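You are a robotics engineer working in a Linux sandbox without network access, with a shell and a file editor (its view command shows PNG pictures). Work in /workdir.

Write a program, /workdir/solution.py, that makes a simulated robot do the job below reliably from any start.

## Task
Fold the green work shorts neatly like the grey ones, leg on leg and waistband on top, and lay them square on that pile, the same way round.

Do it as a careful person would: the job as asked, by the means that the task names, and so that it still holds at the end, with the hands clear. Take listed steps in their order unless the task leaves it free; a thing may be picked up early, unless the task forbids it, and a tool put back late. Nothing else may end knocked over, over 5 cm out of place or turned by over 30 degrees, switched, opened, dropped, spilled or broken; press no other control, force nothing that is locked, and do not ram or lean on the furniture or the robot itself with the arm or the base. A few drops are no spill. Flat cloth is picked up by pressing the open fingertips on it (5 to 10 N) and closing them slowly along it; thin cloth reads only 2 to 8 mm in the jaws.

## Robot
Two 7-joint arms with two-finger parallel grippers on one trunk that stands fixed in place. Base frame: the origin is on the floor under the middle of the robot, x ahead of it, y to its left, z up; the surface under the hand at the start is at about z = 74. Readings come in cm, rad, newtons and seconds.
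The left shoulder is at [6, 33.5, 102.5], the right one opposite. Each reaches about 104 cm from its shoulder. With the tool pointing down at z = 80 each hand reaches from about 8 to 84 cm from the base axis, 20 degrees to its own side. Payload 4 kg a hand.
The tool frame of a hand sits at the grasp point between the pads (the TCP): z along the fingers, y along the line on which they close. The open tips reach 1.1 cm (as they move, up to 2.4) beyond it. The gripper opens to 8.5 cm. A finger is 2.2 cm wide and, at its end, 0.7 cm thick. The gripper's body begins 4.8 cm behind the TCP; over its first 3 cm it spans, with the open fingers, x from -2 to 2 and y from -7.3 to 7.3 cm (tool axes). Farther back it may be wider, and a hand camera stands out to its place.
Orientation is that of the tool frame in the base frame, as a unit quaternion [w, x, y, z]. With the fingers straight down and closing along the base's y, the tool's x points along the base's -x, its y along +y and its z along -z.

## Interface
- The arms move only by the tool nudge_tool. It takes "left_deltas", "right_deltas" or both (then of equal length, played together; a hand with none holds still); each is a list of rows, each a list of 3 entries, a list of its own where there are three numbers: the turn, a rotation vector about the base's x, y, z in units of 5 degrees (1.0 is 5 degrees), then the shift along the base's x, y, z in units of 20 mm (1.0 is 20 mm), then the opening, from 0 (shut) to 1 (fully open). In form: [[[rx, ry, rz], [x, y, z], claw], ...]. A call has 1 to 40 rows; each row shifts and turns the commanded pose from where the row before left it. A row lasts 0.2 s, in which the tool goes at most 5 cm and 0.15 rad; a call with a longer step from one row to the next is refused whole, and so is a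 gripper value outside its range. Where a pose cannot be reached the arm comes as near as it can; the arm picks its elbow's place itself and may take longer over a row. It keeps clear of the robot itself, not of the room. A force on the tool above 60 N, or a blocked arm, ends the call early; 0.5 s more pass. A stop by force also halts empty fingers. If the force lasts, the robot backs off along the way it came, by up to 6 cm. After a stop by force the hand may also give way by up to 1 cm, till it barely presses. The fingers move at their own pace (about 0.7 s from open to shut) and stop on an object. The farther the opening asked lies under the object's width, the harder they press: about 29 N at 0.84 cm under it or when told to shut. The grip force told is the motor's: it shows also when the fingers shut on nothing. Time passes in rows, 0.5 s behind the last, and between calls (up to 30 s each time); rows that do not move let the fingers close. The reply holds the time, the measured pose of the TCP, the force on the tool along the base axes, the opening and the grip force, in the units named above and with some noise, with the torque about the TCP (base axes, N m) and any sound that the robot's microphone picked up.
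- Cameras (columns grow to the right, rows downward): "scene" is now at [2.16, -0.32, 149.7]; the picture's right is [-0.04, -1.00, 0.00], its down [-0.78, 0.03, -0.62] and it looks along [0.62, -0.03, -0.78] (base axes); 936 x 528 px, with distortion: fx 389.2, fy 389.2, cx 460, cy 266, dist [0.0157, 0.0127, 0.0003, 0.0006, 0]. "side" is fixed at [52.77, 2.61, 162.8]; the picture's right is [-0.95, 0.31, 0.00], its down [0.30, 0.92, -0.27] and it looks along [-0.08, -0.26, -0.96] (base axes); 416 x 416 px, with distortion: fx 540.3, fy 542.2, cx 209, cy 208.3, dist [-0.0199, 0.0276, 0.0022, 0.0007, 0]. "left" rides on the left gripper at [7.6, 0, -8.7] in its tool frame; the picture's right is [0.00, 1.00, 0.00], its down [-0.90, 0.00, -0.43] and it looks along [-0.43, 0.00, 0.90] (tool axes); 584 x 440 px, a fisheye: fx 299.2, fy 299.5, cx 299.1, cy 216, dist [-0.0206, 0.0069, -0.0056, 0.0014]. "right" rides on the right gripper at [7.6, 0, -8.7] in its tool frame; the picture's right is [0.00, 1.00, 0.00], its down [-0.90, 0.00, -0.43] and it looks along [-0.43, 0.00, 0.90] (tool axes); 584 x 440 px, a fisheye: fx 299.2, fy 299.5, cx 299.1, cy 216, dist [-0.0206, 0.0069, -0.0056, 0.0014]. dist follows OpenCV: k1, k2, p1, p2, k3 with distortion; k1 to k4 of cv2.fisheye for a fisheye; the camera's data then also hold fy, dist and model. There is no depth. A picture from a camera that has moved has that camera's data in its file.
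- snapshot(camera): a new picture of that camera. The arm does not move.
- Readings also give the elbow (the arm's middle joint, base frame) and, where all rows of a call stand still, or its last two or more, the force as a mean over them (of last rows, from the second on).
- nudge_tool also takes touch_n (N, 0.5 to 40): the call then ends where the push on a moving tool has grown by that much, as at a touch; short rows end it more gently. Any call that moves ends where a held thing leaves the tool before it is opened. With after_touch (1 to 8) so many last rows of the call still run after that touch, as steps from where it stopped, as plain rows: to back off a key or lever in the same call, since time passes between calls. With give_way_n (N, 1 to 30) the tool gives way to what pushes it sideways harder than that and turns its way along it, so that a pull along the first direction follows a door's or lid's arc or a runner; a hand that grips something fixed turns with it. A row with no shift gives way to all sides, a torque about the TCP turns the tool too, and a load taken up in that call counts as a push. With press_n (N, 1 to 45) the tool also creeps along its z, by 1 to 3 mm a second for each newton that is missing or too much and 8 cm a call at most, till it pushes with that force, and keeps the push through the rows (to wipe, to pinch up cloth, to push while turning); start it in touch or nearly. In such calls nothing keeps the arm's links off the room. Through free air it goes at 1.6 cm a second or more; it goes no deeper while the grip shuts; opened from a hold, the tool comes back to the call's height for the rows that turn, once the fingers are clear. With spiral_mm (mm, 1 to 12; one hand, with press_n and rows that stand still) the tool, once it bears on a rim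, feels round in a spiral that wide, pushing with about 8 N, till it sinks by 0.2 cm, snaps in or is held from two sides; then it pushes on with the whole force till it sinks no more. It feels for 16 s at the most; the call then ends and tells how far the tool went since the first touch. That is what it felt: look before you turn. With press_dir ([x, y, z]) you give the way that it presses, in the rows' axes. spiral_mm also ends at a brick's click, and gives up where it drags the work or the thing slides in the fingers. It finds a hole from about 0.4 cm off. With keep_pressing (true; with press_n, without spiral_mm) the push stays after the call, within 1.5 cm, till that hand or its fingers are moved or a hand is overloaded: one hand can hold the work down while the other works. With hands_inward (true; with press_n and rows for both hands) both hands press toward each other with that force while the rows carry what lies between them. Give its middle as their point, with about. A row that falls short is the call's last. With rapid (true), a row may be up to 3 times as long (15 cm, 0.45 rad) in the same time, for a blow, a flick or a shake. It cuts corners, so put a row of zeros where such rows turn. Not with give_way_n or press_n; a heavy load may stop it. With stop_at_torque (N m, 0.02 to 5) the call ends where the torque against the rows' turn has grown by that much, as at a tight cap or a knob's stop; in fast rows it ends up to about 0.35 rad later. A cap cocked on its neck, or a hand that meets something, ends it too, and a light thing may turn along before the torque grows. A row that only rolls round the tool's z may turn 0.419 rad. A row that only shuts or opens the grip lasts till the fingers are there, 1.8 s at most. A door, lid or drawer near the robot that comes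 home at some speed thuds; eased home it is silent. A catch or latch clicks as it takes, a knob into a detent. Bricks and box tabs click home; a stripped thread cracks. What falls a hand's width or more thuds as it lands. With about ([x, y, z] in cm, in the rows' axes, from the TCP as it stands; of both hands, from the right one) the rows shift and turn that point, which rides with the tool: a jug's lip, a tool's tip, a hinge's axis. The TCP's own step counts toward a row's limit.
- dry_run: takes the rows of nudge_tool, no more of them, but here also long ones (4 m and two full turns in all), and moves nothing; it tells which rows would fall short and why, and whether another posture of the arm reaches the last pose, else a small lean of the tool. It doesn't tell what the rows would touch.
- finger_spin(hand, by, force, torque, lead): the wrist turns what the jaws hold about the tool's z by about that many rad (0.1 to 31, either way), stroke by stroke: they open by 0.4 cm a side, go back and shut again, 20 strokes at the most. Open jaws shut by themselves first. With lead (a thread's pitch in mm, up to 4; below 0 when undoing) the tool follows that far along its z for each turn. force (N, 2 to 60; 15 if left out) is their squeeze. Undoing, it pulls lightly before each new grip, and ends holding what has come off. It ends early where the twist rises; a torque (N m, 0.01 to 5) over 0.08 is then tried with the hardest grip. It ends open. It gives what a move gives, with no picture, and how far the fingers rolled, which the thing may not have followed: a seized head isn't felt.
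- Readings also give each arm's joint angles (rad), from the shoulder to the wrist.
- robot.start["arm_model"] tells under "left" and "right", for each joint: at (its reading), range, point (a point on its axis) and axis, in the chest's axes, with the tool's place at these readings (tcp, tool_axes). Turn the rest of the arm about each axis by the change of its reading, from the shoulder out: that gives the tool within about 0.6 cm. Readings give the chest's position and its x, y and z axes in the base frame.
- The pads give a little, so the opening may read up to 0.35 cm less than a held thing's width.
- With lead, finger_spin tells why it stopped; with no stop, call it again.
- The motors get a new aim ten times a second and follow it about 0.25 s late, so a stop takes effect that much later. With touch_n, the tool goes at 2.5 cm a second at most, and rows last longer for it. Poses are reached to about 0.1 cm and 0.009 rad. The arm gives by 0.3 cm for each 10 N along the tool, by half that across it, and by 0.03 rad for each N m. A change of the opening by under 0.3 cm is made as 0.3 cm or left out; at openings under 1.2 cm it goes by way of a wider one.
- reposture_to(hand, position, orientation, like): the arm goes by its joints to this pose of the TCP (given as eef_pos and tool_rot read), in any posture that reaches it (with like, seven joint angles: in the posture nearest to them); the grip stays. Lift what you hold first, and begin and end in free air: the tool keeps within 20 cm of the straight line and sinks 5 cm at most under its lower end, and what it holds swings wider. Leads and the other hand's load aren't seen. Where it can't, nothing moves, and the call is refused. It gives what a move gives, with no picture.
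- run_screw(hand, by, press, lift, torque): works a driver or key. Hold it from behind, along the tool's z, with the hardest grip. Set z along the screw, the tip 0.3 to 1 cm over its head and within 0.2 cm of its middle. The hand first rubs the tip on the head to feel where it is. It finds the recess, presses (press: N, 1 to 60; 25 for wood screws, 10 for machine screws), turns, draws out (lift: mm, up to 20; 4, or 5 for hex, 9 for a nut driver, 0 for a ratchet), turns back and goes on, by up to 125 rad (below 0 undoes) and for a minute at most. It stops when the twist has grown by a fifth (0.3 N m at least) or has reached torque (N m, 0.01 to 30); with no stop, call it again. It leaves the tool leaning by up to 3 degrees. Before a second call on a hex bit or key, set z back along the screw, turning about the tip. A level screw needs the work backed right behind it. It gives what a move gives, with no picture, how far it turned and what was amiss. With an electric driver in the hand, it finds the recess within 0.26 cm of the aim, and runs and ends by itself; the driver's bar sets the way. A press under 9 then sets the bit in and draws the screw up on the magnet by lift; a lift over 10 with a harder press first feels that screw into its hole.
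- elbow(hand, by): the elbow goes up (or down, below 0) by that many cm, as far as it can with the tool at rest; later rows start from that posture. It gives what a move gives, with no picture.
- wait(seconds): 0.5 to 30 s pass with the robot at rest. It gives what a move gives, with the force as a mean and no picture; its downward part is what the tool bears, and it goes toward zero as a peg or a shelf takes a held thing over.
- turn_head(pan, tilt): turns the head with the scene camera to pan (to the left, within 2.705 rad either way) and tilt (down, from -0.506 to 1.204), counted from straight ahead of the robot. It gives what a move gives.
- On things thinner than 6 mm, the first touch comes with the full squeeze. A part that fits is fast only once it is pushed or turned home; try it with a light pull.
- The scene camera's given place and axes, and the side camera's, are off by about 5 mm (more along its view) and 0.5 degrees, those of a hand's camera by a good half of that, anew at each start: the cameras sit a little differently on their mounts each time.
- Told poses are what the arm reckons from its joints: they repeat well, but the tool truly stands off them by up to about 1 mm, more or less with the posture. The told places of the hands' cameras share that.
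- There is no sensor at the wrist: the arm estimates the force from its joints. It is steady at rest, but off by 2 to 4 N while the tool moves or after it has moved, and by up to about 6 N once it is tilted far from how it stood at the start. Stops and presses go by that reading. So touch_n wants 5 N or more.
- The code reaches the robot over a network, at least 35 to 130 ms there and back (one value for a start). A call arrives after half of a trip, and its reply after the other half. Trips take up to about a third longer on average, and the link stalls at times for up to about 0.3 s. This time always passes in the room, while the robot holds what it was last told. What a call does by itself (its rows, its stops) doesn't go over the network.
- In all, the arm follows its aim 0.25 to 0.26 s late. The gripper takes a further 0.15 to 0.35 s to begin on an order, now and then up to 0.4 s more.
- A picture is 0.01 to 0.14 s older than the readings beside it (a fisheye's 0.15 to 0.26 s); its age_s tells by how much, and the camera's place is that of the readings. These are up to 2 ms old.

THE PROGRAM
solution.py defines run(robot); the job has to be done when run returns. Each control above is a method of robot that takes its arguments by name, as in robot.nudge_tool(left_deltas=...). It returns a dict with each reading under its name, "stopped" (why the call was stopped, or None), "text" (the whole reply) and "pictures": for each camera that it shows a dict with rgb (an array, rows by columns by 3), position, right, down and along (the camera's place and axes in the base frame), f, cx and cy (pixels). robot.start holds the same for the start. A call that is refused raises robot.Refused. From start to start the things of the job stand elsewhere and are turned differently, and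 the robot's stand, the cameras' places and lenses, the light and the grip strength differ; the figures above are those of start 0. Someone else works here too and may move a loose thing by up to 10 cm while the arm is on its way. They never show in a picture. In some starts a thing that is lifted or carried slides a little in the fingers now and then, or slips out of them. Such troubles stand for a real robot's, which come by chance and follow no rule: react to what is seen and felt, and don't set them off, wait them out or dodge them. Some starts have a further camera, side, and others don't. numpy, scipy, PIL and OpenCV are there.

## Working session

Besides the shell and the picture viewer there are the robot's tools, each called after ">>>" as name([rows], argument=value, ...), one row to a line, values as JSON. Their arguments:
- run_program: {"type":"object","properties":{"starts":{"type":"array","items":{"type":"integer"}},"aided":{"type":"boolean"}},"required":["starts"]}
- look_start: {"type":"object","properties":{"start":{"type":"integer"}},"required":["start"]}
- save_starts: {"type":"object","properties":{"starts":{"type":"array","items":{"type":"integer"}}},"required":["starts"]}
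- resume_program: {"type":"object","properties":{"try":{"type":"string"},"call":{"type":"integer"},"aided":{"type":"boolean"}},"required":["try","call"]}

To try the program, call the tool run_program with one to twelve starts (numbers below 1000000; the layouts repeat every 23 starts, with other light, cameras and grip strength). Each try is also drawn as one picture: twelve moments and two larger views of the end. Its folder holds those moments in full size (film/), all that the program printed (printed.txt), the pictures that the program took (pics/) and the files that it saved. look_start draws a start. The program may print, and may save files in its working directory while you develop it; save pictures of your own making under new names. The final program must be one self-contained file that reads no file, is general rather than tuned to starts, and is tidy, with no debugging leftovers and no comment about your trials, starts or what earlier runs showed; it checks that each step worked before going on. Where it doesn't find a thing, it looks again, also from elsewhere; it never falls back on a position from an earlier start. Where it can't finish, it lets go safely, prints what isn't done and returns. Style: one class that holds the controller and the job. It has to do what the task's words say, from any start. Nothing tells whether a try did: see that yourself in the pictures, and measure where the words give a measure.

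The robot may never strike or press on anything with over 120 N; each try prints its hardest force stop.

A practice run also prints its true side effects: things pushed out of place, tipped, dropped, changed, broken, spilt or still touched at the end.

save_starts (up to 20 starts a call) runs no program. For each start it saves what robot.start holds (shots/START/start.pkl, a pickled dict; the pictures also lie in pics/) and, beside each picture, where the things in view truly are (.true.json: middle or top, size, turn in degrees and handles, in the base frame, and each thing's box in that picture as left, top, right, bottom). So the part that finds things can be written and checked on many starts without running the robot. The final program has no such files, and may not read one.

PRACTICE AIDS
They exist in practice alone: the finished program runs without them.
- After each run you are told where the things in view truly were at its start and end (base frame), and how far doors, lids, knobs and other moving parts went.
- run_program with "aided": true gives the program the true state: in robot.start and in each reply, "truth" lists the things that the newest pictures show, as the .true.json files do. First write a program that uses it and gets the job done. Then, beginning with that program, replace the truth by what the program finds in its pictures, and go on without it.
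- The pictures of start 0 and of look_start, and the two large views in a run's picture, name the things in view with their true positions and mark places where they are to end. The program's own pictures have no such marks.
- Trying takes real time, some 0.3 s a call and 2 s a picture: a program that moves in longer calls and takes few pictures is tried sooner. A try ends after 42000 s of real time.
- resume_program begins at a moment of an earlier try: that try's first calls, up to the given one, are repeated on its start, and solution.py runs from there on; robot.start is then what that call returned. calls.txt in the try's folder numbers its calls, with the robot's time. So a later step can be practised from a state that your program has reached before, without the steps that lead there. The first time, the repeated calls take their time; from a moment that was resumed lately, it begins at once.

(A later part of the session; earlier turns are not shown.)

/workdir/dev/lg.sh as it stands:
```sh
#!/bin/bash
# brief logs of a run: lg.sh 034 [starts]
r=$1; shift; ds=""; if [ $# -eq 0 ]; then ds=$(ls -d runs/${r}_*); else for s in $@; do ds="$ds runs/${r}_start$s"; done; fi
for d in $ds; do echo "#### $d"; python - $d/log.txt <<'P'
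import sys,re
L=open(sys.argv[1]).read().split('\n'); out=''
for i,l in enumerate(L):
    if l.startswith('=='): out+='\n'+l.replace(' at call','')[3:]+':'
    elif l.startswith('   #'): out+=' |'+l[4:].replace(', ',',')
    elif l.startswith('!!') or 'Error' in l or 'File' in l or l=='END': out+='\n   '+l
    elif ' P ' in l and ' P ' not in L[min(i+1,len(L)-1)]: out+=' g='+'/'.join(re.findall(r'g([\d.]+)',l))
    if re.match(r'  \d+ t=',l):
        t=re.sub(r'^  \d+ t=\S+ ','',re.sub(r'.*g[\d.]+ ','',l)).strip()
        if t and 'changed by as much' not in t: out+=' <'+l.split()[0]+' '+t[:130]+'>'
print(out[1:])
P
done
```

```bash
cd /workdir/dev/src; cat 40_fold.py
```

```text
    # ----------------------------------------------------------------- folding

    def lay_leg(self, tilt, swing):
        """Held by one side seam, the shorts hang open: carry or swing the lower leg out and trail it on the
        table until it lies flat. Raising the hem first makes the waistband hang straight; holding the waist
        higher by a tilt keeps the inner corner of the hem from turning under. What the left arm lacks in
        reach is made up by the right hand going farther ahead and by a longer swing."""
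        def at(way, aside, slant, height, rise):
            return self.bar((self.out_of(runway, [way, aside]), self.crease[1] - slant), 0, 0, height, SEAM, rise)

        runway, far = self.runway(self.crease)
        lack = np.clip(47 - far, 0, 7)
        far, slant, run_up = min(far + lack + 0.4 * tilt, 49 if swing else 58), 28 - 2.7 * lack, 16 + 1.6 * lack
        top = at(far - 1, -0.85 * tilt, slant, 138 - 0.2 * tilt, 2 - 1.2 * tilt)
        reach = self.into(runway, (top["left"] + top["right"]) / 2)[0]
        way = min(48, reach + 4) if swing else far - 2
        out = [top, at(way, -0.85 * tilt, slant, 129, -tilt), at(min(0.7 * far, way - 4), -0.75 * tilt, slant, 121, -tilt)]
        self.note("reach", tilt, swing, slant, run_up, reach)
        if swing:
            self.carry([at(reach - run_up, -0.4 * tilt, slant - 14, 138, -tilt)], back=80, rest=6)
            self.carry(out, back=80, pace=[(run_up + 5.4) / 2.8, 4.7, 4.7], rapid=True)
        else:
            self.carry([self.bar(self.work, 22, -0.5 * tilt, 137, SEAM, 15 - 2.5 * tilt)], back=80, rest=4)
            self.carry(out, back=80)
        self.carry([at(18, 2 - 0.4 * tilt, 0.64 * slant, 106, 4 - 0.5 * tilt), self.bar(self.crease, -9, 0, TABLE + 20, SEAM, 10)], back=80)
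        self.leg = self.leg_between(*self.out_of(self.crease, LANDING - lack * np.array([[0.4, 0.4], [1.4, 0.4]])))

    def turn_over(self):
        """Change to the corners of the other leg, which lie flat and can be taken by their very tips.
        Shorts that hang down to the table need a swing where the runway is short."""
        swing = self.runway(self.crease)[1] < 46 and self.drop > 58 or self.tries["turn_over"] % 4 == 0
        self.lay_leg(8 if swing else 0, swing)
        return self.take_seam

    def take_seam(self):
        """Put the held seam down, well in from the table's edge, and take the other one. A short
        span shows that a corner lay tucked under; then the shorts are turned over once more."""
        ahead = max(-4, 8 - self.into(self.table, self.out_of(self.crease, [0, 20]))[0])
        self.carry([self.bar((self.out_of(self.crease, [ahead, 20]), self.crease[1] + 13), 0, -20.5, TABLE + 4, 41)], back=80)
        self.release(HANDS)
        self.pinch_tips({hand: (self.out_of(self.leg, CORNER[hand]), self.crease[1] - 135 * side) for hand, side in SIDE.items()},
                        opening=4.6, inside=1.2, reverse=30)
        self.lift(4)
        self.note("span", self.span())
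        slack = 0.7 + 1.3 * max(0, self.tries["turn_over"] - self.tries["lay_again"] - 1)
        return self.lay_again if -slack < self.span() - SEAM < 4 else self.stretch

    def lay_again(self):
        """Lay the lower leg for good, with a swing where the runway is short. Where both ways
        can work, every third try goes the other way."""
        far = self.runway(self.crease)[1]
        swing = far < 46 or (far < 50) != (self.tries["lay_again"] % 3 == 0)
        self.carry([self.bar((self.crease[0], self.crease[1] + 8), 14, 0, 100, SEAM, 8), self.bar(self.work, 20, 0, 122, SEAM, 12)], back=80)
        self.lay_leg(8 if swing else np.clip(far - 42, 5, 9), swing)
        return self.fold_legs

    def leg_between(self, waist, hem):
        """The frame of a leg whose outer corners are at these points."""
        yaw = self.bearing(hem - waist) - self.bearing(LEG[6] - LEG[1])
        return self.out_of(((waist + hem) / 2, yaw), -(LEG[1] + LEG[6]) / 2), yaw

    def fold_legs(self):
        """Lay the held leg on the other, the waist corner first, so that the curved seam rolls out flat."""
        def go(left, right):
            self.move({hand: [self.holding(hand, self.spot(self.leg, down, out, TABLE + height), self.leg[1] - 90 + 45 * SIDE[hand])
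                              for down, out, height in path] for hand, path in zip(HANDS, (left, right))}, pace=3)

        corners = {hand: self.out_of(self.leg, CORNER[hand]) for hand in HANDS}
        go([(1.5, 0, 14), (1, 5, 13), (1, 9, 12)], [(45, 0, 25), (44.5, 8, 22), (44, 17, 18)])
        shapes = {hand: self.close_view(hand, corners[hand], 30) for hand in HANDS}
        waist, hem = (self.tip_of(shapes[hand], near=corners[hand], within=12)[0] for hand in HANDS)
        self.leg = self.leg_between(waist, hem)
        missing = cKDTree(shapes["right"]["cover"]).query(self.out_of(self.leg, np.linspace(LEG[6], LEG[7], 7)[1:5]))[0].max()
        self.note("close", self.into(self.crease, waist), self.into(self.crease, hem), np.linalg.norm(waist - hem), missing)
        if np.linalg.norm(waist - hem) < SEAM + 1 or missing > 2.1 + 0.3 * self.tries["fold_legs"]:
            print("The lower leg doesn't lie flat.")
            return self.take_seam
        go([(1, 15.3, 6.5)] + [(1, 16.8, 1.6)] * 3, [(43.3, 25, 13), (39.5, 25.5, 11), (41, 27, 6), (44, 28, 1.6)])
        self.release(HANDS)
        self.fallback = self.check_legs
        return self.check_legs

    def check_legs(self):
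        """See whether the legs lie on each other; if not, lift the upper one again."""
        self.park()
        self.measure_pile(self.out_of(self.pile["frame"], [12, -13]))
        shape = self.inspect("right", "green", self.out_of(self.leg, [24, 14]), TABLE + 0.7, self.leg[1] + 90)
        self.leg, depths = self.fit_leg(shape, self.leg)
        self.note("half", shape["area"], *[np.array([depth.min(), depth.max()]) for depth in depths])
        misfit = abs(np.hstack(depths)).max()
        if misfit < 2.3:
            return self.take_middle
        print("The legs don't lie evenly on each other.")
        if misfit > 8:
            return self.take_corner
        self.pinch_tips({"left": (self.out_of(self.leg, LEG[1]), self.leg[1] - 45), "right": (self.out_of(self.leg, LEG[6]), self.leg[1] - 135)},
                        opening=4.0, inside=3.0, reverse=30)
        return self.stretch

    def take_middle(self):
        """Pinch both legs at each end of the line of the second fold; lifted there, they hang folded.
        The left hand turns to keep the arms apart. A turn of the right one would twist the hems, so
        where more room is needed, it pinches first and then leans out of the way."""
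        def pinch(hands):
            self.shut_on_cloth({hand: self.raised(poses[hand], -5) for hand in hands}, 8.0)
            self.held.update({hand: outward + 90 * (SIDE[hand] - 1) - poses[hand][3] for hand in hands})
            self.check_hold()

        outward, options = self.leg[1] + 90, {hand: [] for hand in HANDS}
        points = dict(zip(HANDS, self.out_of(self.leg, [[self.pile["length"] - 1.7, INSET], [self.pile["length"] - 0.8, 25.5]])))
        for hand, turn, lean in itertools.product(HANDS, range(0, 61, 10), range(2, 51, 6)):
            with contextlib.suppress(RuntimeError):
                pose = self.touch_pose(hand, points[hand], outward - turn * SIDE[hand], WIDE, 6.0, give=0, preferred=lean, reverse=99)
                options[hand].append((turn ** 2 / 30 if hand == "left" else turn ** 3 / 20, pose))
        if not all(options.values()):
            raise RuntimeError("the hands cannot get at the fold")
        poses = self.roomiest(options)
        self.note("middle", *[np.array([self.wrap(p[3] - outward), np.linalg.norm(p[4:]), self.skeleton(h, p)[1]]) for h, p in poses.items()])
        crowded = self.misses or self.gap(*(self.skeleton(hand, pose)[0] for hand, pose in poses.items())) < 13
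        if crowded:
            poses["right"] = min(options["right"], key=lambda option: option[0])[1]
        self.opening.update(left=WIDE, right=WIDE)
        self.travel({"right": poses["right"]})
        self.untwist(["right"], inward=0.1)
        if crowded:
            pinch(["right"])
            self.lean_aside("right", outward + np.arange(40, 0, -5))
            poses = self.roomiest({**options, "right": [(0, self.pose_now("right"))]})
        self.travel({"left": poses["left"]})
        pinch(["left"] if crowded else HANDS)
        return self.lay_on_pile

    def lean_aside(self, hand, directions):
        """Raise a hand a little and lean it toward the first of some directions that its arm allows."""
        pose = self.raised(self.pose_now(hand), 3)
        for direction in directions:
            lean = self.least_lean(hand, pose[:3], direction)
            if lean is not None and lean < 63:
                self.move({hand: [pose, np.r_[pose[:4], lean * self.unit(direction)]]})
                return

    def descent(self, span):
        """Places for both hands that trail the hanging fold onto the pile, waistband first, and drag
        it smooth. Where an arm is too short for the pile's far end, they come in at a slant and then
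        swing square. Where the left one is too short even for that, they end left of the place, and
        the way that the right hand still has to pull the shorts is given too."""
        pile, aside = self.pile["frame"], -INSET - 0.6 - 0.035 * self.wrap(self.held["left"])
        ends = {"left": np.array([WIDE / 2 - 0.3, aside]), "right": np.array([WIDE / 2 - 0.5, aside - span])}
        for hand, end in ends.items():      # a hand that leans out holds the fold behind its fingertips
            reach = end - self.into(pile, SHOULDER[hand])
            end[0] += 0.1 * reach[0] * max(0, 1 - ARM / np.linalg.norm(reach))
        square = self.bearing(ends["right"] - ends["left"]) + self.allowance[2]
        for pull, drag, slant in sorted(itertools.product(range(10), range(5, -5, -3), range(-30, 40, 2)),
                                        key=lambda choice: 10 * choice[0] - 2 * choice[1] + abs(choice[2])):
            stations = []
            for way, height, share in ((self.pile["length"] - 2 + drag, 24.3, 1), (max(19, 16 + drag), 16.5, 1), (8, 9.8, 1),
                                       (2.5, 5, 0.6), (0.5, 3.2, -0.1), (0, 2.3 + 0.02 * abs(slant), 0)):
                left = ends["left"] + self.allowance[:2] + [0.1 * pull, pull] + way * self.unit(slant)
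                right = left + span * self.unit(square + share * slant)
                stations.append({"left": self.spot(pile, *left, PILE + height), "right": self.spot(pile, *right, PILE + height)})
            if all(self.in_reach(hand, point, 70) for points in reversed(stations) for hand, point in points.items()):
                self.note("swing", pull, drag, slant, *ends.values())
                return stations, pull
        raise RuntimeError("the pile is out of the hands' reach")

    def lay_on_pile(self):
        """Lift the fold, so that the shorts hang doubled, carry them over and lay them on the pile."""
        def on_the_way(share, height):
            place = start["left"][:2] + share * (stations[0]["left"] - start["left"])[:2]
            first, last = (self.bearing(ends["right"] - ends["left"]) for ends in (start, stations[0]))
            ridge = span * self.unit(first + share * self.wrap(last - first))
            return {"left": np.array([*place, height]), "right": np.array([*place + ridge, height])}

        start = {hand: self.pose_now(hand)[:3] for hand in HANDS}
        span = np.linalg.norm((start["left"] - start["right"])[:2]) - 1
        stations, pull = self.descent(span + 0.7)
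        self.lift(5)
        self.carry([on_the_way(*stage) for stage in ((0, 95), (0.2, 102), (0.5, 105), (0.75, 105), (1, 105))], pace=3.5, rest=3)
        cells = self.silhouette()
        self.note("parcel", cells[:, 0].max(), len(cells) / 4)
        if cells[:, 0].max() > self.pile["length"] + 5:
            raise RuntimeError("the fold has fallen open")
        self.carry(stations, pace=3)
        if pull:
            self.release(["left"], 2.2)
            self.move({"right": self.pose_now("right") + np.r_[pull * self.unit(self.pile["frame"][1] - 90), 0, 0, 0, 0]}, pace=1)
        self.release(HANDS, 3.5)
        self.fallback, self.misses = self.check_pile, 0
        clear = {hand: self.hover_over(self.pose_now(hand)) for hand in HANDS}
        self.move({hand: self.pose_at(hand, pose[:3], pose[3], min(30, np.linalg.norm(pose[4:]))) for hand, pose in clear.items()})
        return self.check_pile

    def ease_waist(self, parcel):
        """Stroke the waistband to the right by its outer corner, which squares the top half of the shorts."""
        pile = self.pile["frame"]
        tip, _ = self.tip_of(parcel, pile[1] - 10, near=self.out_of(pile, [self.pile["length"], -16]), within=8)
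        ahead, aside = self.into(pile, tip)
        start = self.pose_on("right", self.spot(pile, ahead - 2.3, aside + 2.1, PILE + 0.7), self.away("right", tip), reverse=99)
        end = start + np.r_[self.out_of((0, pile[1]), [max(0, self.pile["length"] + 0.6 - ahead), min(0, -18 - aside)]), 0, 0, 0, 0]
        self.release(["right"], 0.0)
        self.move({"right": [self.raised(start, 5), start]}, pace=[4.7, 2.5])
        self.move({"right": [start] * 3 + [end]}, pace=0.7, press_n=6.0, press_dir=[0, 0, -1])
        self.move({"right": self.raised(end, 5)})

    def pat_flat(self, parcel):
        """With shut fingers, press down what the pinches have left standing: the waist corner and the second fold."""
        spots = [self.spot(parcel["frame"], parcel["length"] - way, 0.8 * way - 17.2, PILE + 0.6) for way in (4.2, 2.7, 1.2)]
        spots += [self.spot(parcel["frame"], 1.6, aside, PILE + 0.9) for aside in np.linspace(-24.5, -2.5, 5)]
        poses = [self.pose_on("right", spot, self.away("right", spot), reverse=99) for spot in spots if self.in_reach("right", spot, 55)]
        if poses:
            self.release(["right"], 0.0)
            self.move({"right": [self.raised(pose, by) for pose in poses for by in (5, 0, 0, 0, 5)]}, pace=[4.7, 2.5, 2.5, 2.5, 4.7] * len(poses))

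    def review(self, slack):
        """Look at the shorts on the pile; gives their shape and measures, and what is wrong by more than a slack."""
        pile = self.pile["frame"]
        middle = self.out_of(pile, [13, -14])
        self.opening["right"] = JAW
        shape = self.inspect("right", "green", middle, PILE + 1.2, pile[1])
        bare = self.shape_of(shape["camera"], "grey", middle, 16, PILE)
        parcel = self.measure_parcel(shape, pile[1])
        outline, own = self.into(pile, shape["edge"]), self.into(parcel["frame"], shape["edge"])
        edges = np.array([outline.min(0) - [-0.2, -self.pile["width"] - 1.3], outline.max(0) - [self.pile["length"] + 0.9, 0.2]])
        sticking_out = max(-own[:, 0].min(), own[:, 1].max(), own[:, 0].max() - parcel["length"] - 0.8)      # a raised waist corner looks longer
        self.note("final", self.into(pile, parcel["frame"][0]), parcel["frame"][1] - pile[1], parcel["length"], parcel["width"], parcel["skew"],
                  "edges", edges, "out", sticking_out, shape["area"])
        return {**shape, **parcel}, [fault for fault, found in (
            ("off the pile's edges", abs(edges).max() > 2.2 + slack or bare and bare["depth"].max() > 3.2),
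            ("not the size of the grey ones", abs(edges[1] - edges[0]).max() > 2.2 + slack),
            ("not square", sticking_out > 1.5 + slack or abs(parcel["skew"]) > 7 + 2 * slack),
            ("tucked under at the hems", self.depth_in(shape, self.out_of(parcel["frame"], [17, -26]))[0] < -slack)) if found]

    def check_pile(self):
        """Smooth the shorts and measure how they lie on the pile; begin again if they aren't neat and square on it."""
        self.park()
        pile = self.pile["frame"]
        parcel, faults = self.review(2.0)
        if not faults and not self.misses:
            if self.wrap(parcel["frame"][1] - pile[1]) - parcel["skew"] / 2 > 5.5:
                self.ease_waist(parcel)
                parcel, _ = self.review(2.0)
            self.pat_flat(parcel)
        parcel, faults = self.review(0.0)
        if not faults:
            return None
        if self.reading["clock"] > PATIENCE - 400:
            print(f"Not done: the folded shorts are {' and '.join(faults)}.")
            return None
        print(f"The folded shorts are {' and '.join(faults)}.")
        corner, yaw = parcel["frame"]
        miss = np.array([*self.into(pile, corner) - [0.3, -0.6], self.wrap(yaw - pile[1])])
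        self.allowance = np.clip(self.allowance - 0.5 * miss, [-2, -2, -6], [2, 2, 6])
        return self.take_corner
```

```bash
cd /workdir; for d in runs/080* runs/088*; do echo -n "$(basename $d): "; grep -h "half" $d/printed.txt | cut -c1-220; echo; done | grep -v '^$'; cat dev/wrap.py; head -c 1500 runs/088_start49/calls.txt
```

```text
080_start149: 
080_start25: 
080_start27: 
080_start35: 
080_start38: 
080_start39: 
080_start46: 
080_start47: 
080_start53: 
080_start59: 
080_start60: 
080_start78: 
088_start136: 
088_start137: 
088_start212: 
088_start43: 
088_start49: 
088_start52: 
088_start61: 
088_start63: 
088_start64: 
088_start79: 
088_start8: 
088_start88: 

# ======== dev wrapper
import pickle,time,json,os,glob,traceback
_LOG=open('log.txt','a')
def P(*a): print(*a,file=_LOG,flush=True)
class Spy:
    def __init__(s,r,n=0): s.r=r; s.n=n; s.start=r.start; s.Refused=r.Refused; s.t0=time.time(); s.truth={}; s.k=0; s.tag=''; s.clock=0; s.owner=None
    def __getattr__(s,name):
        def f(**k):
            r=getattr(s.r,name)(**k); s.n+=1
            for t in r.get('truth') or []:
                if t['name']=='green shorts': s.truth=t
            if name=='snapshot':
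                s.k+=1; cam=k['camera']; pickle.dump(dict(r['pictures'][cam],truth=s.truth,reading={a:b for a,b in s.owner.reading.items() if a not in('pictures','truth')}),open(f'p{s.k:02d}_{cam}_{s.tag}.pkl','wb'))
                P(f'  {s.n} snap p{s.k:02d} {cam}',s.truth.get('own_corners',''),s.truth.get('top_z',''))
            else:
                s.clock=r['clock']; w=[l[:200] for l in r['text'].split('\n') if 'leant' in l or 'reach' in l or 'heard' in l or 'sound' in l or 'left the' in l or 'short' in l and 'shorts' not in l]
                o=s.owner; wall=''
                if o.table is not None:
                    d=o.into(o.table,r['right_elbow'])[1]+o.table_width
                    if d<12: wall=f'ELBOW {d:.0f}'
                for h in HANDS:
                    j=r[h+'_joint angles']; e=r[h+'_elbow']
                    if e[0]<10 and abs(e[1])<16: wall+=f' NECK{h[0]}{np.round(e).tolist()}'
                    if j[1]<0.1 or max(abs(j[0]),abs(j[2]),abs(j[4]),abs(j[6]))>2.95 or abs(j[5])>1.98: wall+=f' J{h[0]}{np.round(j,1).tolist()}'.replace(', ',',')
                P(f"  {s.n} t={r['clock']:.0f}/{time.time()-s.t0:.0f}",'P' if 'press_n' in k else '',*[f"{h[0]} {np.round(r[h+'_eef_pos'],1).tolist()} F{np.round(r[h+'_wrist_force']).astype(int).tolist()} g{r[h+'_finger_gap']}" for h in HANDS if h+'_deltas' in k],(r['stopped'] or '')[:150],*w,wall)
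            return r
        return f
class Dev(ShortsFolder):
    def note(s,*v): P('   #',*[np.round(x,1).tolist() if isinstance(x,(float,np.ndarray,np.floating)) else x for x in v])
    def do(s,step):
        name=step.__name__; sp=s.robot; sp.tag=name; P(f'== {name} at call {sp.n} t={sp.clock:.0f}')
        pickle.dump((name,{k:v for k,v in s.__dict__.items() if k!='robot' and not callable(v)}|{'reading':{k:v for k,v in s.reading.items() if k!='pictures'}}),open(f'ck{sp.n}.pkl','wb'))
        if name in CFG.get('stop',[]) and sp.n>CFG.get('call',-1) or sp.clock>CFG.get('until',1e9): raise SystemExit
        try: return step()
        except RuntimeError as e:
            P('!! FAIL',e); s.fails=getattr(s,'fails',0)+1
            if s.fails>CFG.get('fails',0):
                sp.snapshot(camera='scene'); raise SystemExit
            raise
def run(robot):
    sp=Spy(robot,CFG.get('call',0)); d=Dev(sp); sp.owner=d
    try:
        if 'try' in CFG:
            name,st=pickle.load(open(f"/workdir/runs/{CFG['try']}/ck{CFG['call']}.pkl",'rb')); d.__dict__.update(st); d.fails=0
            d.survey=getattr(d,CFG.get('step',name))
        d.run()
    except SystemExit: pass
    except Exception: P(traceback.format_exc()); raise
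    P('END')
1 5.8 s nudge_tool
2 7.0 s turn_head
3 7.0 s snapshot
4 9.1 s nudge_tool
5 9.1 s snapshot
6 11.0 s nudge_tool
7 12.1 s turn_head
8 12.2 s snapshot
9 15.7 s nudge_tool
10 15.7 s snapshot
11 19.4 s nudge_tool
12 19.4 s snapshot
13 21.4 s nudge_tool
14 22.4 s nudge_tool
15 23.5 s nudge_tool
16 25.9 s nudge_tool
17 32.4 s nudge_tool
18 33.8 s turn_head
19 33.9 s snapshot
20 37.9 s nudge_tool
21 39.3 s turn_head
22 39.3 s snapshot
23 44.1 s nudge_tool
24 44.1 s snapshot
25 45.1 s nudge_tool
26 46.1 s nudge_tool
27 47.3 s nudge_tool
28 49.9 s nudge_tool
29 50.9 s nudge_tool
30 54.2 s nudge_tool
31 56.9 s nudge_tool
32 58.2 s turn_head
33 58.2 s snapshot
34 63.9 s nudge_tool
35 65.3 s nudge_tool
36 66.5 s turn_head
37 66.6 s snapshot
38 70.5 s nudge_tool
39 70.6 s snapshot
40 71.6 s nudge_tool
41 72.7 s nudge_tool
42 73.9 s nudge_tool
43 77.0 s nudge_tool
44 78.6 s nudge_tool
45 82.7 s nudge_tool
46 85.5 s nudge_tool
47 86.7 s turn_head
48 86.8 s snapshot
49 90.4 s nudge_tool
50 94.5 s nudge_tool
51 97.9 s nudge_tool
52 99.8 s nudge_tool
53 101.4 s nudge_tool
54 105.0 s nudge_tool
55 105.1 s snapshot
56 105.2 s snapshot
57 106.3 s nudge_tool
58 106.4 s snapshot
59 107.4 s nudge_tool
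60 108.3 s nudge_tool
61 109.5 s nudge_tool
62 115.1 s nudge_tool
63 116.0 s nudge_tool
64 119.3 s nudge_tool
65 121.9 s nudge_tool
66 125.4 s nudge_tool
67 129.0 s nudge_tool
68 132.7 s nudge_tool
69 132.8 s snapshot
70 132.8 s snapshot
71 135.8 s nudge_tool
72 138.2 s nudge_tool
73 142.1 s nudge_tool
7
```

```bash
cd /workdir; bash dev/lg.sh 088 137 52 8 | sed -E 's/<[0-9]+ (J|NECK)[^>]*>//g; s/\| ?tip [^|g]*//g' | cut -c1-220
```

```text
#### runs/088_start137
survey 0 t=0: | work [16.0,-35.6] 20.0 49.0 pile [11.2,-59.2] 0.5
take_corner 5 t=10: g=0.65
take_lowest 16 t=30: g=0.36
stretch 28 t=56: | drape 42.9 14.0 50.0 10.6 1376.8
take_apex 33 t=64: | rough 4.0 25 40 | end [79.9,-27.2] g=0.36
stretch 43 t=86: | drape 42.9 -1.0 55.5 6.9 1625.8
turn_over 48 t=95: | reach 0 False 28.0 16.0 45.0 
take_seam 51 t=105: g=0.29/0.29 | span 44.1
lay_again 63 t=125: | reach 8 True 28.0 16.0 39.0 
fold_legs 67 t=138: | close [20.5,18.0] [27.5,-25.7] 44.2 1.4
take_seam 70 t=141: g=0.31/0.36 | span 42.9
stretch 80 t=160: | drape 43.1 0.0 64.5 8.2 1819.5
turn_over 84 t=168: | reach 0 False 28.0 16.0 45.0 
take_seam 87 t=179: g=0.84/0.24 | span 44.5
lay_again 97 t=193: | reach 8 True 28.0 16.0 39.0 
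fold_legs 101 t=206: | close [21.0,17.4] [30.0,-21.8] 40.3 3.0
take_seam 104 t=209: g=0.67/0.24 | span 39.8
stretch 116 t=224: | drape 43.1 0.0 64.0 8.1 1757.2
turn_over 120 t=231: | reach 0 False 28.0 16.0 45.0 
take_seam 123 t=242:   g=0.41/0.41 | span 41.3
stretch 133 t=260: | drape 43.1 2.0 66.0 7.3 1777.8
turn_over 137 t=269: | reach 8 True 28.0 16.0 39.0 
take_seam 140 t=280: g=0.36/0.31 | span 40.6
stretch 152 t=299: | drape 43.1 1.5 67.0 7.4 1822.2
turn_over 156 t=307: | reach 0 False 28.0 16.0 45.0 
take_seam 159 t=317: g=0.36/0.41 | span 42.9
lay_again 169 t=334: | reach 7.0 False 28.0 16.0 39.8 
fold_legs 173 t=346: | close [15.6,21.5] [23.7,-20.7] 42.9 1.9
take_seam 176 t=350: g=0.36/0.43 | span 41.2
stretch 186 t=364: | drape 42.9 -0.5 62.5 6.4 1754.5
turn_over 190 t=372: | reach 0 False 28.0 16.0 45.0 
take_seam 193 t=382: g=0.41/0.43 | span 42.2
lay_again 205 t=400: | reach 8 True 28.0 16.0 39.0 
fold_legs 209 t=412:
   END
#### runs/088_start52
survey 0 t=0: | work [9.0,-33.6] 2.0 52.0 pile [12.0,-61.1] 1.1
take_corner 5 t=8: g=1.12
take_lowest 16 t=23: g=0.64
stretch 28 t=50: | drape 42.9 11.5 47.5 -9.3 1310.0
hand_over 33 t=58: g=0.53
take_lowest 49 t=88:
   !! FAIL the cloth is not where it was
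recover 55 t=100:
take_lowest 56 t=101: g=0.53
stretch 68 t=124: | drape 43.0 9.5 28.0 3.5 735.8
take_lowest 73 t=132: g=0.81
stretch 87 t=156: | drape 43.0 22.5 46.5 -0.1 1170.0
take_waist 92 t=165: | rough 4.0 0 40 | end [91.0,3.6] g=0.84
stretch 103 t=184: | drape 43.0 18.5 49.0 15.7 1179.2
take_apex 108 t=194: | rough 4.0 25 40 | end [86.8,-0.6] g=0.39
stretch 118 t=212: | drape 42.2 -1.0 60.0 9.1 1742.0
turn_over 123 t=223: | reach 0 False 28.0 16.0 48.0 
take_seam 126 t=234: g=0.28/0.31 | span 45.0
lay_again 139 t=252: | reach 9.0 False 28.0 16.0 46.6
fold_legs 143 t=265: | close [11.5,20.3] [29.1,-21.5] 45.4 2.8
take_seam 146 t=269: g=0.56/0.87 | span 43.3
lay_again 156 t=283: | reach 9.0 False 28.0 16.0 46.6
fold_legs 160 t=296:
   !! FAIL the cloth is not where it was
recover 163 t=299:
take_lowest 163 t=299: g=0.45
stretch 177 t=327: | drape 43.0 15.0 47.0 14.8 1185.8
take_apex 182 t=335: | rough 4.0 25 40 | end [86.8,-0.6] g=0.73
stretch 192 t=354: | drape 42.3 0.0 55.5 6.3 1400.5
turn_over 197 t=363: | reach 0 False 28.0 16.0 48.0 
take_seam 200 t=374:
   !! FAIL the cloth is not where it was
recover 204 t=381:
take_corner 205 t=382: g=0.81
take_lowest 216 t=403:
   END
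#### runs/088_start8
survey 0 t=0: | work [13.0,-34.2] 20.0 43.0 pile [10.9,-60.5] 0.5
take_corner 5 t=10: g=0.6
take_lowest 16 t=30: g=0.36
stretch 28 t=54: | drape 43.0 3.5 45.0 18.8 1009.2
take_lowest 33 t=63: g=0.76
stretch 47 t=87: | drape 43.0 19.0 39.5 1.8 903.2
take_lowest 52 t=96: g=0.84
stretch 66 t=121: | drape 43.0 15.0 49.0 2.2 1565.5
take_waist 71 t=130: | rough -5.0 0 32 | end [67.6,-30.8] g=0.76
stretch 82 t=150: | drape 43.1 12.5 41.0 11.3 992.5
take_lowest 87 t=160: g=0.68
stretch 101 t=185: | drape 43.0 14.0 40.0 11.8 981.5
take_lowest 106 t=195: g=0.2
stretch 120 t=219: | drape 43.0 15.5 45.0 15.3 1154.0
take_apex 125 t=228: | rough 4.0 25 40 | end [80.3,-37.8] g=0.92
stretch 137 t=248: | drape 42.7 -0.5 57.0 8.3 1754.0
turn_over 142 t=258: | reach 0 False 17.2 22.4 42.1 <144 stopped in row 12 (left hand): the held thing left the tool; the commanded pose is now the measured one stopped in row 12 (left ha>
   !! FAIL the left hand has no cloth
recover 144 t=265:
take_lowest 145 t=267:
put_down 145 t=267:  
take_corner 151 t=283: g=1.12
take_lowest 163 t=304: g=0.32
stretch 175 t=326: | drape 43.1 3.0 43.0 -2.6 1112.2
take_lowest 180 t=335: g=0.92
stretch 194 t=358: | drape 42.9 12.0 48.0 14.8 1364.2
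take_apex 199 t=366: | rough 4.0 25 40 | end [80.3,-37.8] g=0.84
stretch 209 t=387: | drape 42.8 -0.5 55.0 3.7 1382.8
turn_over 214 t=396: | reach 0 False 17.2 22.4 42.1 
take_seam 217 t=406:
   END
```

```bash
cd /workdir; for d in runs/07[0-9]_* runs/08*; do [ -f $d/log.txt ] || continue; s=${d##*start}; w=$(grep -h "# work" $d/log.txt | cut -c6-45); [ -z "$w" ] && continue; echo "$(basename $d) L$((s%23)) $w :: $(grep -hE "# (reach|close|span)|FAIL" $d/log.txt | sed -E 's/ +# //; s/, /,/g' | cut -c1-50 | tr '\n' '|')"; done | awk '{print}' | sort -k2,2V | grep -E " (4[4-9]|5[0-2])\.0 " | cut -c1-700
```

```text
074_start23 L0 work [10.0, -32.5] 4.0 54.0 pile [11.1,  :: span 45.5|close [17.6,22.8] [28.7,-23.5] 47.6 [0.1,-0.2,-2.2|span 45.6|close [16.0,24.8] [30.2,-20.9] 47.9 [0.8,0.2,-1.0,|span 45.7|close [15.9,24.2] [27.6,-21.7] 47.3 [0.4,-0.6,-2.4|span 45.6|close [16.8,23.6] [29.6,-21.8] 47.2 [0.3,-0.3,-0.7|span 45.0|close [15.3,24.7] [27.5,-21.0] 47.3 [-0.0,-0.5,-1.|span 45.5|close [16.8,23.6] [29.5,-21.4] 46.8 [0.2,-0.3,-0.5|span 45.1|close [15.4,24.9] [28.0,-20.5] 47.1 [0.2,-0.2,-1.7|span 45.5|close [17.4,22.9] [29.7,-22.5] 47.0 [0.1,-0.3,-0.7|span 45.5|
077_start117 L2 work [20.0, -36.4] 20.0 52.0 pile [11.7, :: span 45.3|close [16.2,20.0] [29.2,-22.6] 44.6 2.7|span 42.5|close [12.9,22.9] [27.0,-16.3] 41.7 2.0|span 41.1|span 44.8|close [14.9,21.9] [25.3,-22.1] 45.2 0.7|!! FAIL the fold has fallen open|
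078_start140 L2 work [20.0, -36.1] 20.0 52.0 pile [10.5, :: span 45.3|close [14.6,23.0] [27.6,-20.9] 45.8 1.2|
078_start163 L2 work [21.0, -35.3] 20.0 51.0 pile [10.4, :: span 45.0|close [14.8,22.3] [29.4,-21.6] 46.3 2.1|
080_start25 L2 work [21.0, -36.2] 20.0 51.0 pile [11.0, :: reach 0 False 28.0 16.0 47.0|span 45.6|reach 9.0 False 28.0 16.0 39.6|close [20.2,19.3] [27.8,-25.1] 45.0 0.7|
073_start51 L5 work [7.0, -31.6] 0.0 51.0 pile [12.4, - :: !! FAIL the right hand cannot get at [60.0,59.0,75|!! FAIL the right hand cannot get at [60.0,59.0,75|!! FAIL the right hand cannot get at [61.0,60.0,75|!! FAIL the right hand cannot get at [60.0,59.0,75|
073_start74 L5 work [7.0, -33.0] 0.0 51.0 pile [12.2, - :: span 44.9|close [15.9,22.0] [25.8,-24.2] 47.3 [0.0,-0.6,-2.3|span 44.1|close [16.6,20.1] [25.8,-25.4] 46.4 [0.7,0.7,0.7,0|!! FAIL the right hand has no cloth|!! FAIL the right hand cannot get at [61.0,58.0,75|
074_start97 L5 work [6.0, -31.8] 0.0 51.0 pile [10.8, - :: span 43.1|close [15.0,20.5] [25.3,-25.8] 47.4 [0.2,-0.3,-2.4|span 43.8|close [17.6,19.7] [27.7,-19.0] 40.1 [-0.9,-1.9,-2.|span 38.9|span 43.9|close [16.6,21.5] [23.8,-23.4] 45.5 [-1.2,-2.6,-5.|span 43.8|close [13.8,19.0] [22.6,-26.7] 46.6 [-0.7,-1.3,-4.|span 44.0|close [14.8,21.7] [22.6,-23.4] 45.8 [-1.6,-3.1,-6.|span 44.5|close [13.9,21.8] [26.0,-22.9] 46.3 [-0.1,-0.7,-4.|span 44.9|close [14.8,22.4] [25.0,-22.5] 46.1 [-0.8,0.3,-3.1|span 45.0|
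076_start97 L5 work [6.0, -31.8] 0.0 51.0 pile [10.6, - :: span 42.3|span 44.9|span 45.0|span 37.7|span 39.6|span 42.9|close [16.8,23.0] [29.9,-20.9] 45.8 [-0.1,0.3,0.3,|
077_start120 L5 work [7.0, -33.0] 0.0 51.0 pile [11.8, - :: !! FAIL the right hand has no cloth|span 43.6|close [14.6,19.2] [22.4,-26.3] 46.2 0.2|span 41.0|span 42.6|close [14.7,20.1] [24.8,-24.3] 45.6 0.4|!! FAIL a move fell 2 cm short (None)|!! FAIL a move fell 3 cm short (None)|
078_start120 L5 work [7.0, -33.0] 0.0 51.0 pile [11.9, - :: span 44.9|close [14.9,23.3] [27.7,-21.4] 46.5 0.4|
078_start143 L5 work [6.0, -33.3] 0.0 51.0 pile [11.4, - :: span 45.0|close [13.9,23.3] [28.1,-21.1] 46.6 1.0|
078_start166 L5 work [7.0, -33.0] 0.0 51.0 pile [11.5, - :: span 41.9|close [18.8,18.7] [27.9,-24.6] 44.3 2.9|span 43.2|close [15.7,18.0] [25.8,-16.8] 36.3 3.3|span 35.6|close [18.6,16.2] [25.9,-19.7] 36.6 4.2|span 35.5|!! FAIL the cloth is not where it was|
078_start189 L5 work [6.0, -34.0] 0.0 50.0 pile [10.1, - :: !! FAIL the right hand cannot get at [68.0,46.0,75|!! FAIL the right hand cannot get at [64.0,50.0,75|
079_start166 L5 work [7.0, -33.0] 0.0 51.0 pile [11.2, - :: reach 0.0 False 28.0 16.0 45.0|span 42.1|reach 0.0 False 28.0 16.0 45.0|span 42.8|reach 9.0 False 28.0 16.0 52.6|close [16.5,23.2] [30.0,-21.0] 46.3 0.3|
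079_start189 L5 work [6.0, -34.0] 0.0 50.0 pile [10.2, - :: reach 0.0 False 28.0 16.0 45.0|span 44.4|reach 8.0 False 28.0 16.0 51.2|close [15.5,21.3] [25.5,-24.1] 46.4 0.4|reach 0.0 False 28.0 16.0 45.0|span 43.2|reach 0.0 False 28.0 16.0 45.0|span 44.0|reach 8.0 False 28.0 16.0 51.2|close [14.1,22.4] [25.2,-21.2] 45.0 0.1|
088_start212 L5 work [7.0, -31.7] 0.0 51.0 pile [12.0, - :: !! FAIL the left hand has no cloth|reach 0 False 28.0 16.0 46.0|span 44.8|reach 9.0 False 28.0 16.0 53.6|close [14.2,21.2] [25.7,-24.1] 46.7 0.2|
076_start29 L6 work [9.0, -32.5] 2.0 51.0 pile [11.4, - :: !! FAIL the cloth is not where it was|span 43.0|span 43.5|span 45.0|close [16.0,24.1] [28.3,-21.5] 47.2 [0.6,0.7,0.6,0|
077_start121 L6 work [10.0, -33.0] 4.0 51.0 pile [11.2,  :: span 43.5|close [13.5,23.0] [25.4,-22.6] 47.1 0.7|
088_start52 L6 work [9.0, -33.6] 2.0 52.0 pile [12.0, - :: !! FAIL the cloth is not where it was|reach 0 False 28.0 16.0 48.0|span 45.0|reach 9.0 False 28.0 16.0 46.6|close [11.5,20.3] [29.1,-21.5] 45.4 2.8|span 43.3|reach 9.0 False 28.0 16.0 46.6|!! FAIL the cloth is not where it was|reach 0 False 28.0 16.0 48.0|!! FAIL the cloth is not where it was|
074_start30 L7 work [12.0, -34.0] 6.0 56.0 pile [11.7,  :: span 44.3|close [17.8,21.9] [28.0,-22.9] 46.0 [0.1,-0.2,-0.5|span 44.9|close [15.9,23.9] [30.0,-21.2] 47.2 [0.3,0.6,0.0,-|span 45.6|close [16.5,23.9] [28.4,-21.6] 47.0 [0.4,0.1,-0.1,|
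080_start53 L7 work [13.0, -34.0] 6.0 56.0 pile [11.5,  :: reach 0 False 28.0 16.0 52.0|span 44.2|reach 9.0 False 28.0 16.0 48.0|close [15.6,22.9] [27.2,-21.6] 46.0 0.8|
073_start100 L8 work [13.0, -34.0] 20.0 43.0 pile [10.9, :: span 44.9|close [16.6,20.8] [24.0,-23.6] 45.0 [-1.0,-0.9,-0.|span 44.6|close [16.2,21.9] [23.6,-25.6] 48.0 [0.9,0.7,0.5,-|span 44.4|close [16.6,22.6] [24.6,-23.7] 47.0 [-0.3,-0.5,-1.|!! FAIL the shorts don't lie square on the pile|
078_start169 L8 work [13.0, -34.5] 20.0 44.0 pile [11.6, :: span 34.5|!! FAIL the right hand has no cloth|!! FAIL the cloth is not where it was|
078_start215 L8 work [13.0, -33.5] 18.0 43.0 pile [10.6, :: span 43.4|close [15.8,23.0] [22.3,-23.0] 46.5 1.1|span 44.2|close [18.7,18.0] [25.6,-28.0] 46.6 5.5|span 44.7|close [14.2,22.8] [20.3,-22.1] 45.3 0.8|span 43.1|close [11.7,19.8] [21.5,-30.4] 51.2 4.5|span 44.6|close [13.2,23.8] [19.9,-20.6] 45.0 0.4|span 42.5|close [11.6,20.4] [18.5,-26.5] 47.4 4.0|
078_start261 L8 work [13.0, -34.1] 20.0 44.0 pile [11.2, :: span 43.8|close [19.0,19.6] [27.0,-24.6] 44.9 3.3|span 44.3|close [16.7,18.1] [21.5,-21.4] 39.8 1.9|span 37.5|close [18.2,13.3] [21.3,-28.5] 41.9 5.5|span 41.0|close [15.6,20.6] [26.0,-18.5] 40.4 3.1|span 38.6|close [15.2,20.8] [24.7,-21.9] 43.7 2.7|span 42.5|
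079_start169 L8 work [13.0, -34.5] 20.0 44.0 pile [11.7, :: reach 0.0 False 20.5 20.8 42.0|span 42.5|reach 0.0 False 14.5 20.8 44.1|span 44.0|reach 8 True 20.5 20.8 35.1|close [17.4,19.2] [22.7,-21.0] 40.5 2.3|span 38.6|reach 0.0 False 20.5 20.8 42.0|span 37.9|reach 0.0 False 14.5 20.8 44.1|span 37.3|reach 0.0 False 20.5 20.8 42.0|span 38.8|reach 0.0 False 14.5 20.8 44.1|
079_start261 L8 work [13.0, -34.1] 20.0 44.0 pile [11.2, :: reach 0.0 False 20.5 20.8 42.0|span 45.4|reach 8 True 20.5 20.8 35.1|close [14.9,21.5] [22.9,-23.6] 45.8 0.6|span 44.3|reach 8 True 14.5 20.8 36.3|close [11.7,20.5] [21.6,-24.9] 46.5 0.2|span 44.4|reach 8 True 17.5 16.0 35.2|close [11.0,22.1] [23.7,-21.9] 45.8 0.5|reach 0.0 False 14.5 20.8 45.0|span 44.6|reach 8 True 20.5 20.8 35.1|close [15.6,20.7] [21.5,-24.7] 45.8 1.4|
079_start284 L8 work [14.0, -33.8] 20.0 43.0 pile [11.1, :: reach 0.0 False 18.0 22.4 42.1|span 44.2|reach 8 True 18.0 22.4 34.2|close [14.5,19.1] [20.4,-22.1] 41.7 2.9|span 43.0|reach 0.0 False 10.0 22.4 45.0|span 44.5|reach 8 True 10.0 22.4 35.6|close [9.8,22.3] [21.9,-22.8] 46.7 0.6|reach 0.0 False 18.0 22.4 42.1|span 44.0|reach 8 True 14.0 16.0 35.4|close [14.5,20.4] [22.5,-23.9] 45.0 4.0|span 43.9|reach 8 True 18.0 22.4 34.2|
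088_start79 L10 work [11.0, -34.2] 8.0 52.0 pile [10.8,  :: reach 0 False 28.0 16.0 48.0|span 46.4|reach 9.0 False 28.0 16.0 42.6|close [20.3,20.8] [25.8,-23.6] 44.7 0.1|span 43.2|reach 0 False 28.0 16.0 48.0|span 45.9|reach 9.0 False 28.0 16.0 42.6|close [15.7,23.7] [24.8,-21.5] 46.1 0.1|
073_start41 L18 work [10.0, -32.6] 2.0 53.0 pile [11.0,  :: span 44.5|close [15.4,23.7] [26.6,-22.0] 47.0 [0.1,-0.7,-2.2|span 45.5|close [16.6,22.3] [28.6,-23.3] 47.1 [0.5,0.6,0.3,-|
073_start42 L19 work [14.0, -35.0] 20.0 46.0 pile [11.0, :: span 45.1|close [16.9,23.3] [26.0,-21.8] 46.1 [-0.2,-0.5,-0.|!! FAIL the shorts don't lie square on the pile|!! FAIL the cloth is not where it was|
074_start65 L19 work [14.0, -35.1] 20.0 45.0 pile [11.3, :: span 45.1|close [18.6,20.0] [24.3,-23.7] 44.0 [-0.7,-1.4,-2.|span 43.7|close [15.7,19.6] [24.9,-25.0] 45.5 [-0.8,-0.5,-0.|span 44.0|close [15.7,21.6] [26.2,-21.9] 44.8 [-0.8,-1.1,-1.|span 43.4|close [14.3,21.4] [24.4,-22.3] 44.8 [-1.1,-0.8,-1.|span 43.8|close [14.8,22.7] [23.3,-21.6] 45.1 [-0.8,-1.2,-1.|span 43.5|close [14.0,20.6] [22.9,-23.5] 45.0 [-0.4,0.3,0.3,|
076_start65 L19 work [14.0, -35.2] 20.0 45.0 pile [11.2, :: span 37.6|!! FAIL the cloth is not where it was|
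077_start111 L19 work [14.0, -35.4] 20.0 46.0 pile [10.0, :: span 44.7|close [14.7,23.4] [25.2,-20.7] 45.3 0.2|
079_start134 L19 work [14.0, -34.9] 20.0 46.0 pile [10.9, :: reach 0.0 False 25.5 17.6 43.0|span 45.2|reach 8 True 25.5 17.6 38.0|close [16.2,22.2] [24.3,-23.0] 45.9 0.8|
088_start88 L19 work [14.0, -34.7] 20.0 45.0 pile [10.5, :: !! FAIL the left hand has no cloth|reach 0 False 22.6 19.2 43.0|span 42.5|reach 8 True 22.6 19.2 37.0|span 43.6|reach 8 True 22.6 19.2 37.0|close [15.9,21.4] [25.9,-22.8] 45.3 1.1|
077_start112 L20 work [11.0, -34.0] 10.0 49.0 pile [10.7, :: !! FAIL the right hand has no cloth|span 44.7|close [15.3,23.7] [27.3,-20.8] 46.1 0.2|
088_start43 L20 work [15.0, -35.6] 20.0 50.0 pile [11.3, :: reach 0 False 28.0 16.0 46.0|span 45.2|reach 8.0 False 28.0 16.0 41.2|close [16.4,24.2] [30.4,-21.3] 47.6 0.8|
073_start67 L21 work [14.0, -36.4] 20.0 47.0 pile [11.1, :: span 44.2|close [14.9,19.9] [21.6,-26.0] 46.4 [-0.2,-0.8,-3.|span 45.0|close [17.7,21.4] [26.4,-23.9] 46.1 [-0.4,-1.4,-1.|span 45.1|close [13.3,23.1] [25.1,-21.3] 46.0 [0.4,0.1,-0.9,|span 45.2|close [14.8,24.0] [27.3,-21.0] 46.6 [-0.2,-0.8,-0.|span 45.6|close [13.9,23.6] [24.1,-21.6] 46.4 [-0.4,-0.2,0.3|!! FAIL the shorts don't lie square on the pile|
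074_start90 L21 work [13.0, -34.7] 16.0 47.0 pile [10.6, :: span 43.2|close [14.8,22.1] [25.8,-22.8] 46.3 [0.1,-0.4,-0.6|!! FAIL a move fell 34 cm short (None)|
076_start90 L21 work [13.0, -34.7] 16.0 47.0 pile [10.7, :: span 44.3|span 41.8|span 45.6|span 45.5|span 44.9|span 45.4|close [16.5,23.5] [28.0,-22.7] 47.6 [0.1,-0.4,-0.6|
077_start113 L21 work [14.0, -35.0] 20.0 47.0 pile [9.9,  :: span 44.5|close [17.2,20.3] [24.2,-25.2] 46.0 1.1|
088_start136 L21 work [14.0, -36.1] 20.0 47.0 pile [10.7, :: reach 0 False 28.0 16.0 43.0|span 45.5|reach 8 True 28.0 16.0 38.0|close [13.9,23.2] [27.9,-21.0] 46.4 1.6|
073_start68 L22 work [15.0, -36.2] 20.0 50.0 pile [10.8, :: span 43.1|close [16.2,20.8] [24.1,-25.2] 46.7 [0.3,-0.6,-0.9|span 45.5|close [14.6,23.8] [29.5,-20.6] 46.9 [0.2,0.9,0.8,0|
074_start91 L22 work [14.0, -35.1] 18.0 49.0 pile [9.9,  :: span 42.6|close [16.1,20.1] [25.2,-24.4] 45.5 [-0.1,-0.8,-1.|span 43.3|close [16.6,22.9] [27.9,-22.7] 46.9 [-0.2,-0.9,-2.|span 44.8|close [16.9,20.7] [27.0,-21.6] 43.5 [-1.5,-1.4,-2.|span 41.9|
076_start45 L22 work [15.0, -36.1] 20.0 49.0 pile [10.7, :: span 43.3|span 43.7|span 44.7|span 42.2|!! FAIL the cloth is not where it was|
077_start114 L22 work [16.0, -35.2] 20.0 50.0 pile [11.2, :: !! FAIL the right hand has no cloth|span 44.1|close [16.2,22.3] [28.6,-23.1] 47.0 1.1|
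088_start137 L22 work [16.0, -35.6] 20.0 49.0 pile [11.2, :: reach 0 False 28.0 16.0 45.0|span 44.1|reach 8 True 28.0 16.0 39.0|close [20.5,18.0] [27.5,-25.7] 44.2 1.4|span 42.9|reach 0 False 28.0 16.0 45.0|span 44.5|reach 8 True 28.0 16.0 39.0|close [21.0,17.4] [30.0,-21.8] 40.3 3.0|span 39.8|reach 0 False 28.0 16.0 45.0|span 41.3|reach 8 True 28.0 16.0 39.0|span 40.6|reach 0 False 28.0 16.0 45.0|span 42.9|reach 7.0 False 28.0 16.0 39.8|close [15.6,21.5] [23.7,-20.7] 42.9 1.9|span 41.2|reach 0 False 28.0 16.0 45.0|span 42.2|reach 8 True 28.0 16.0 39.0|
```

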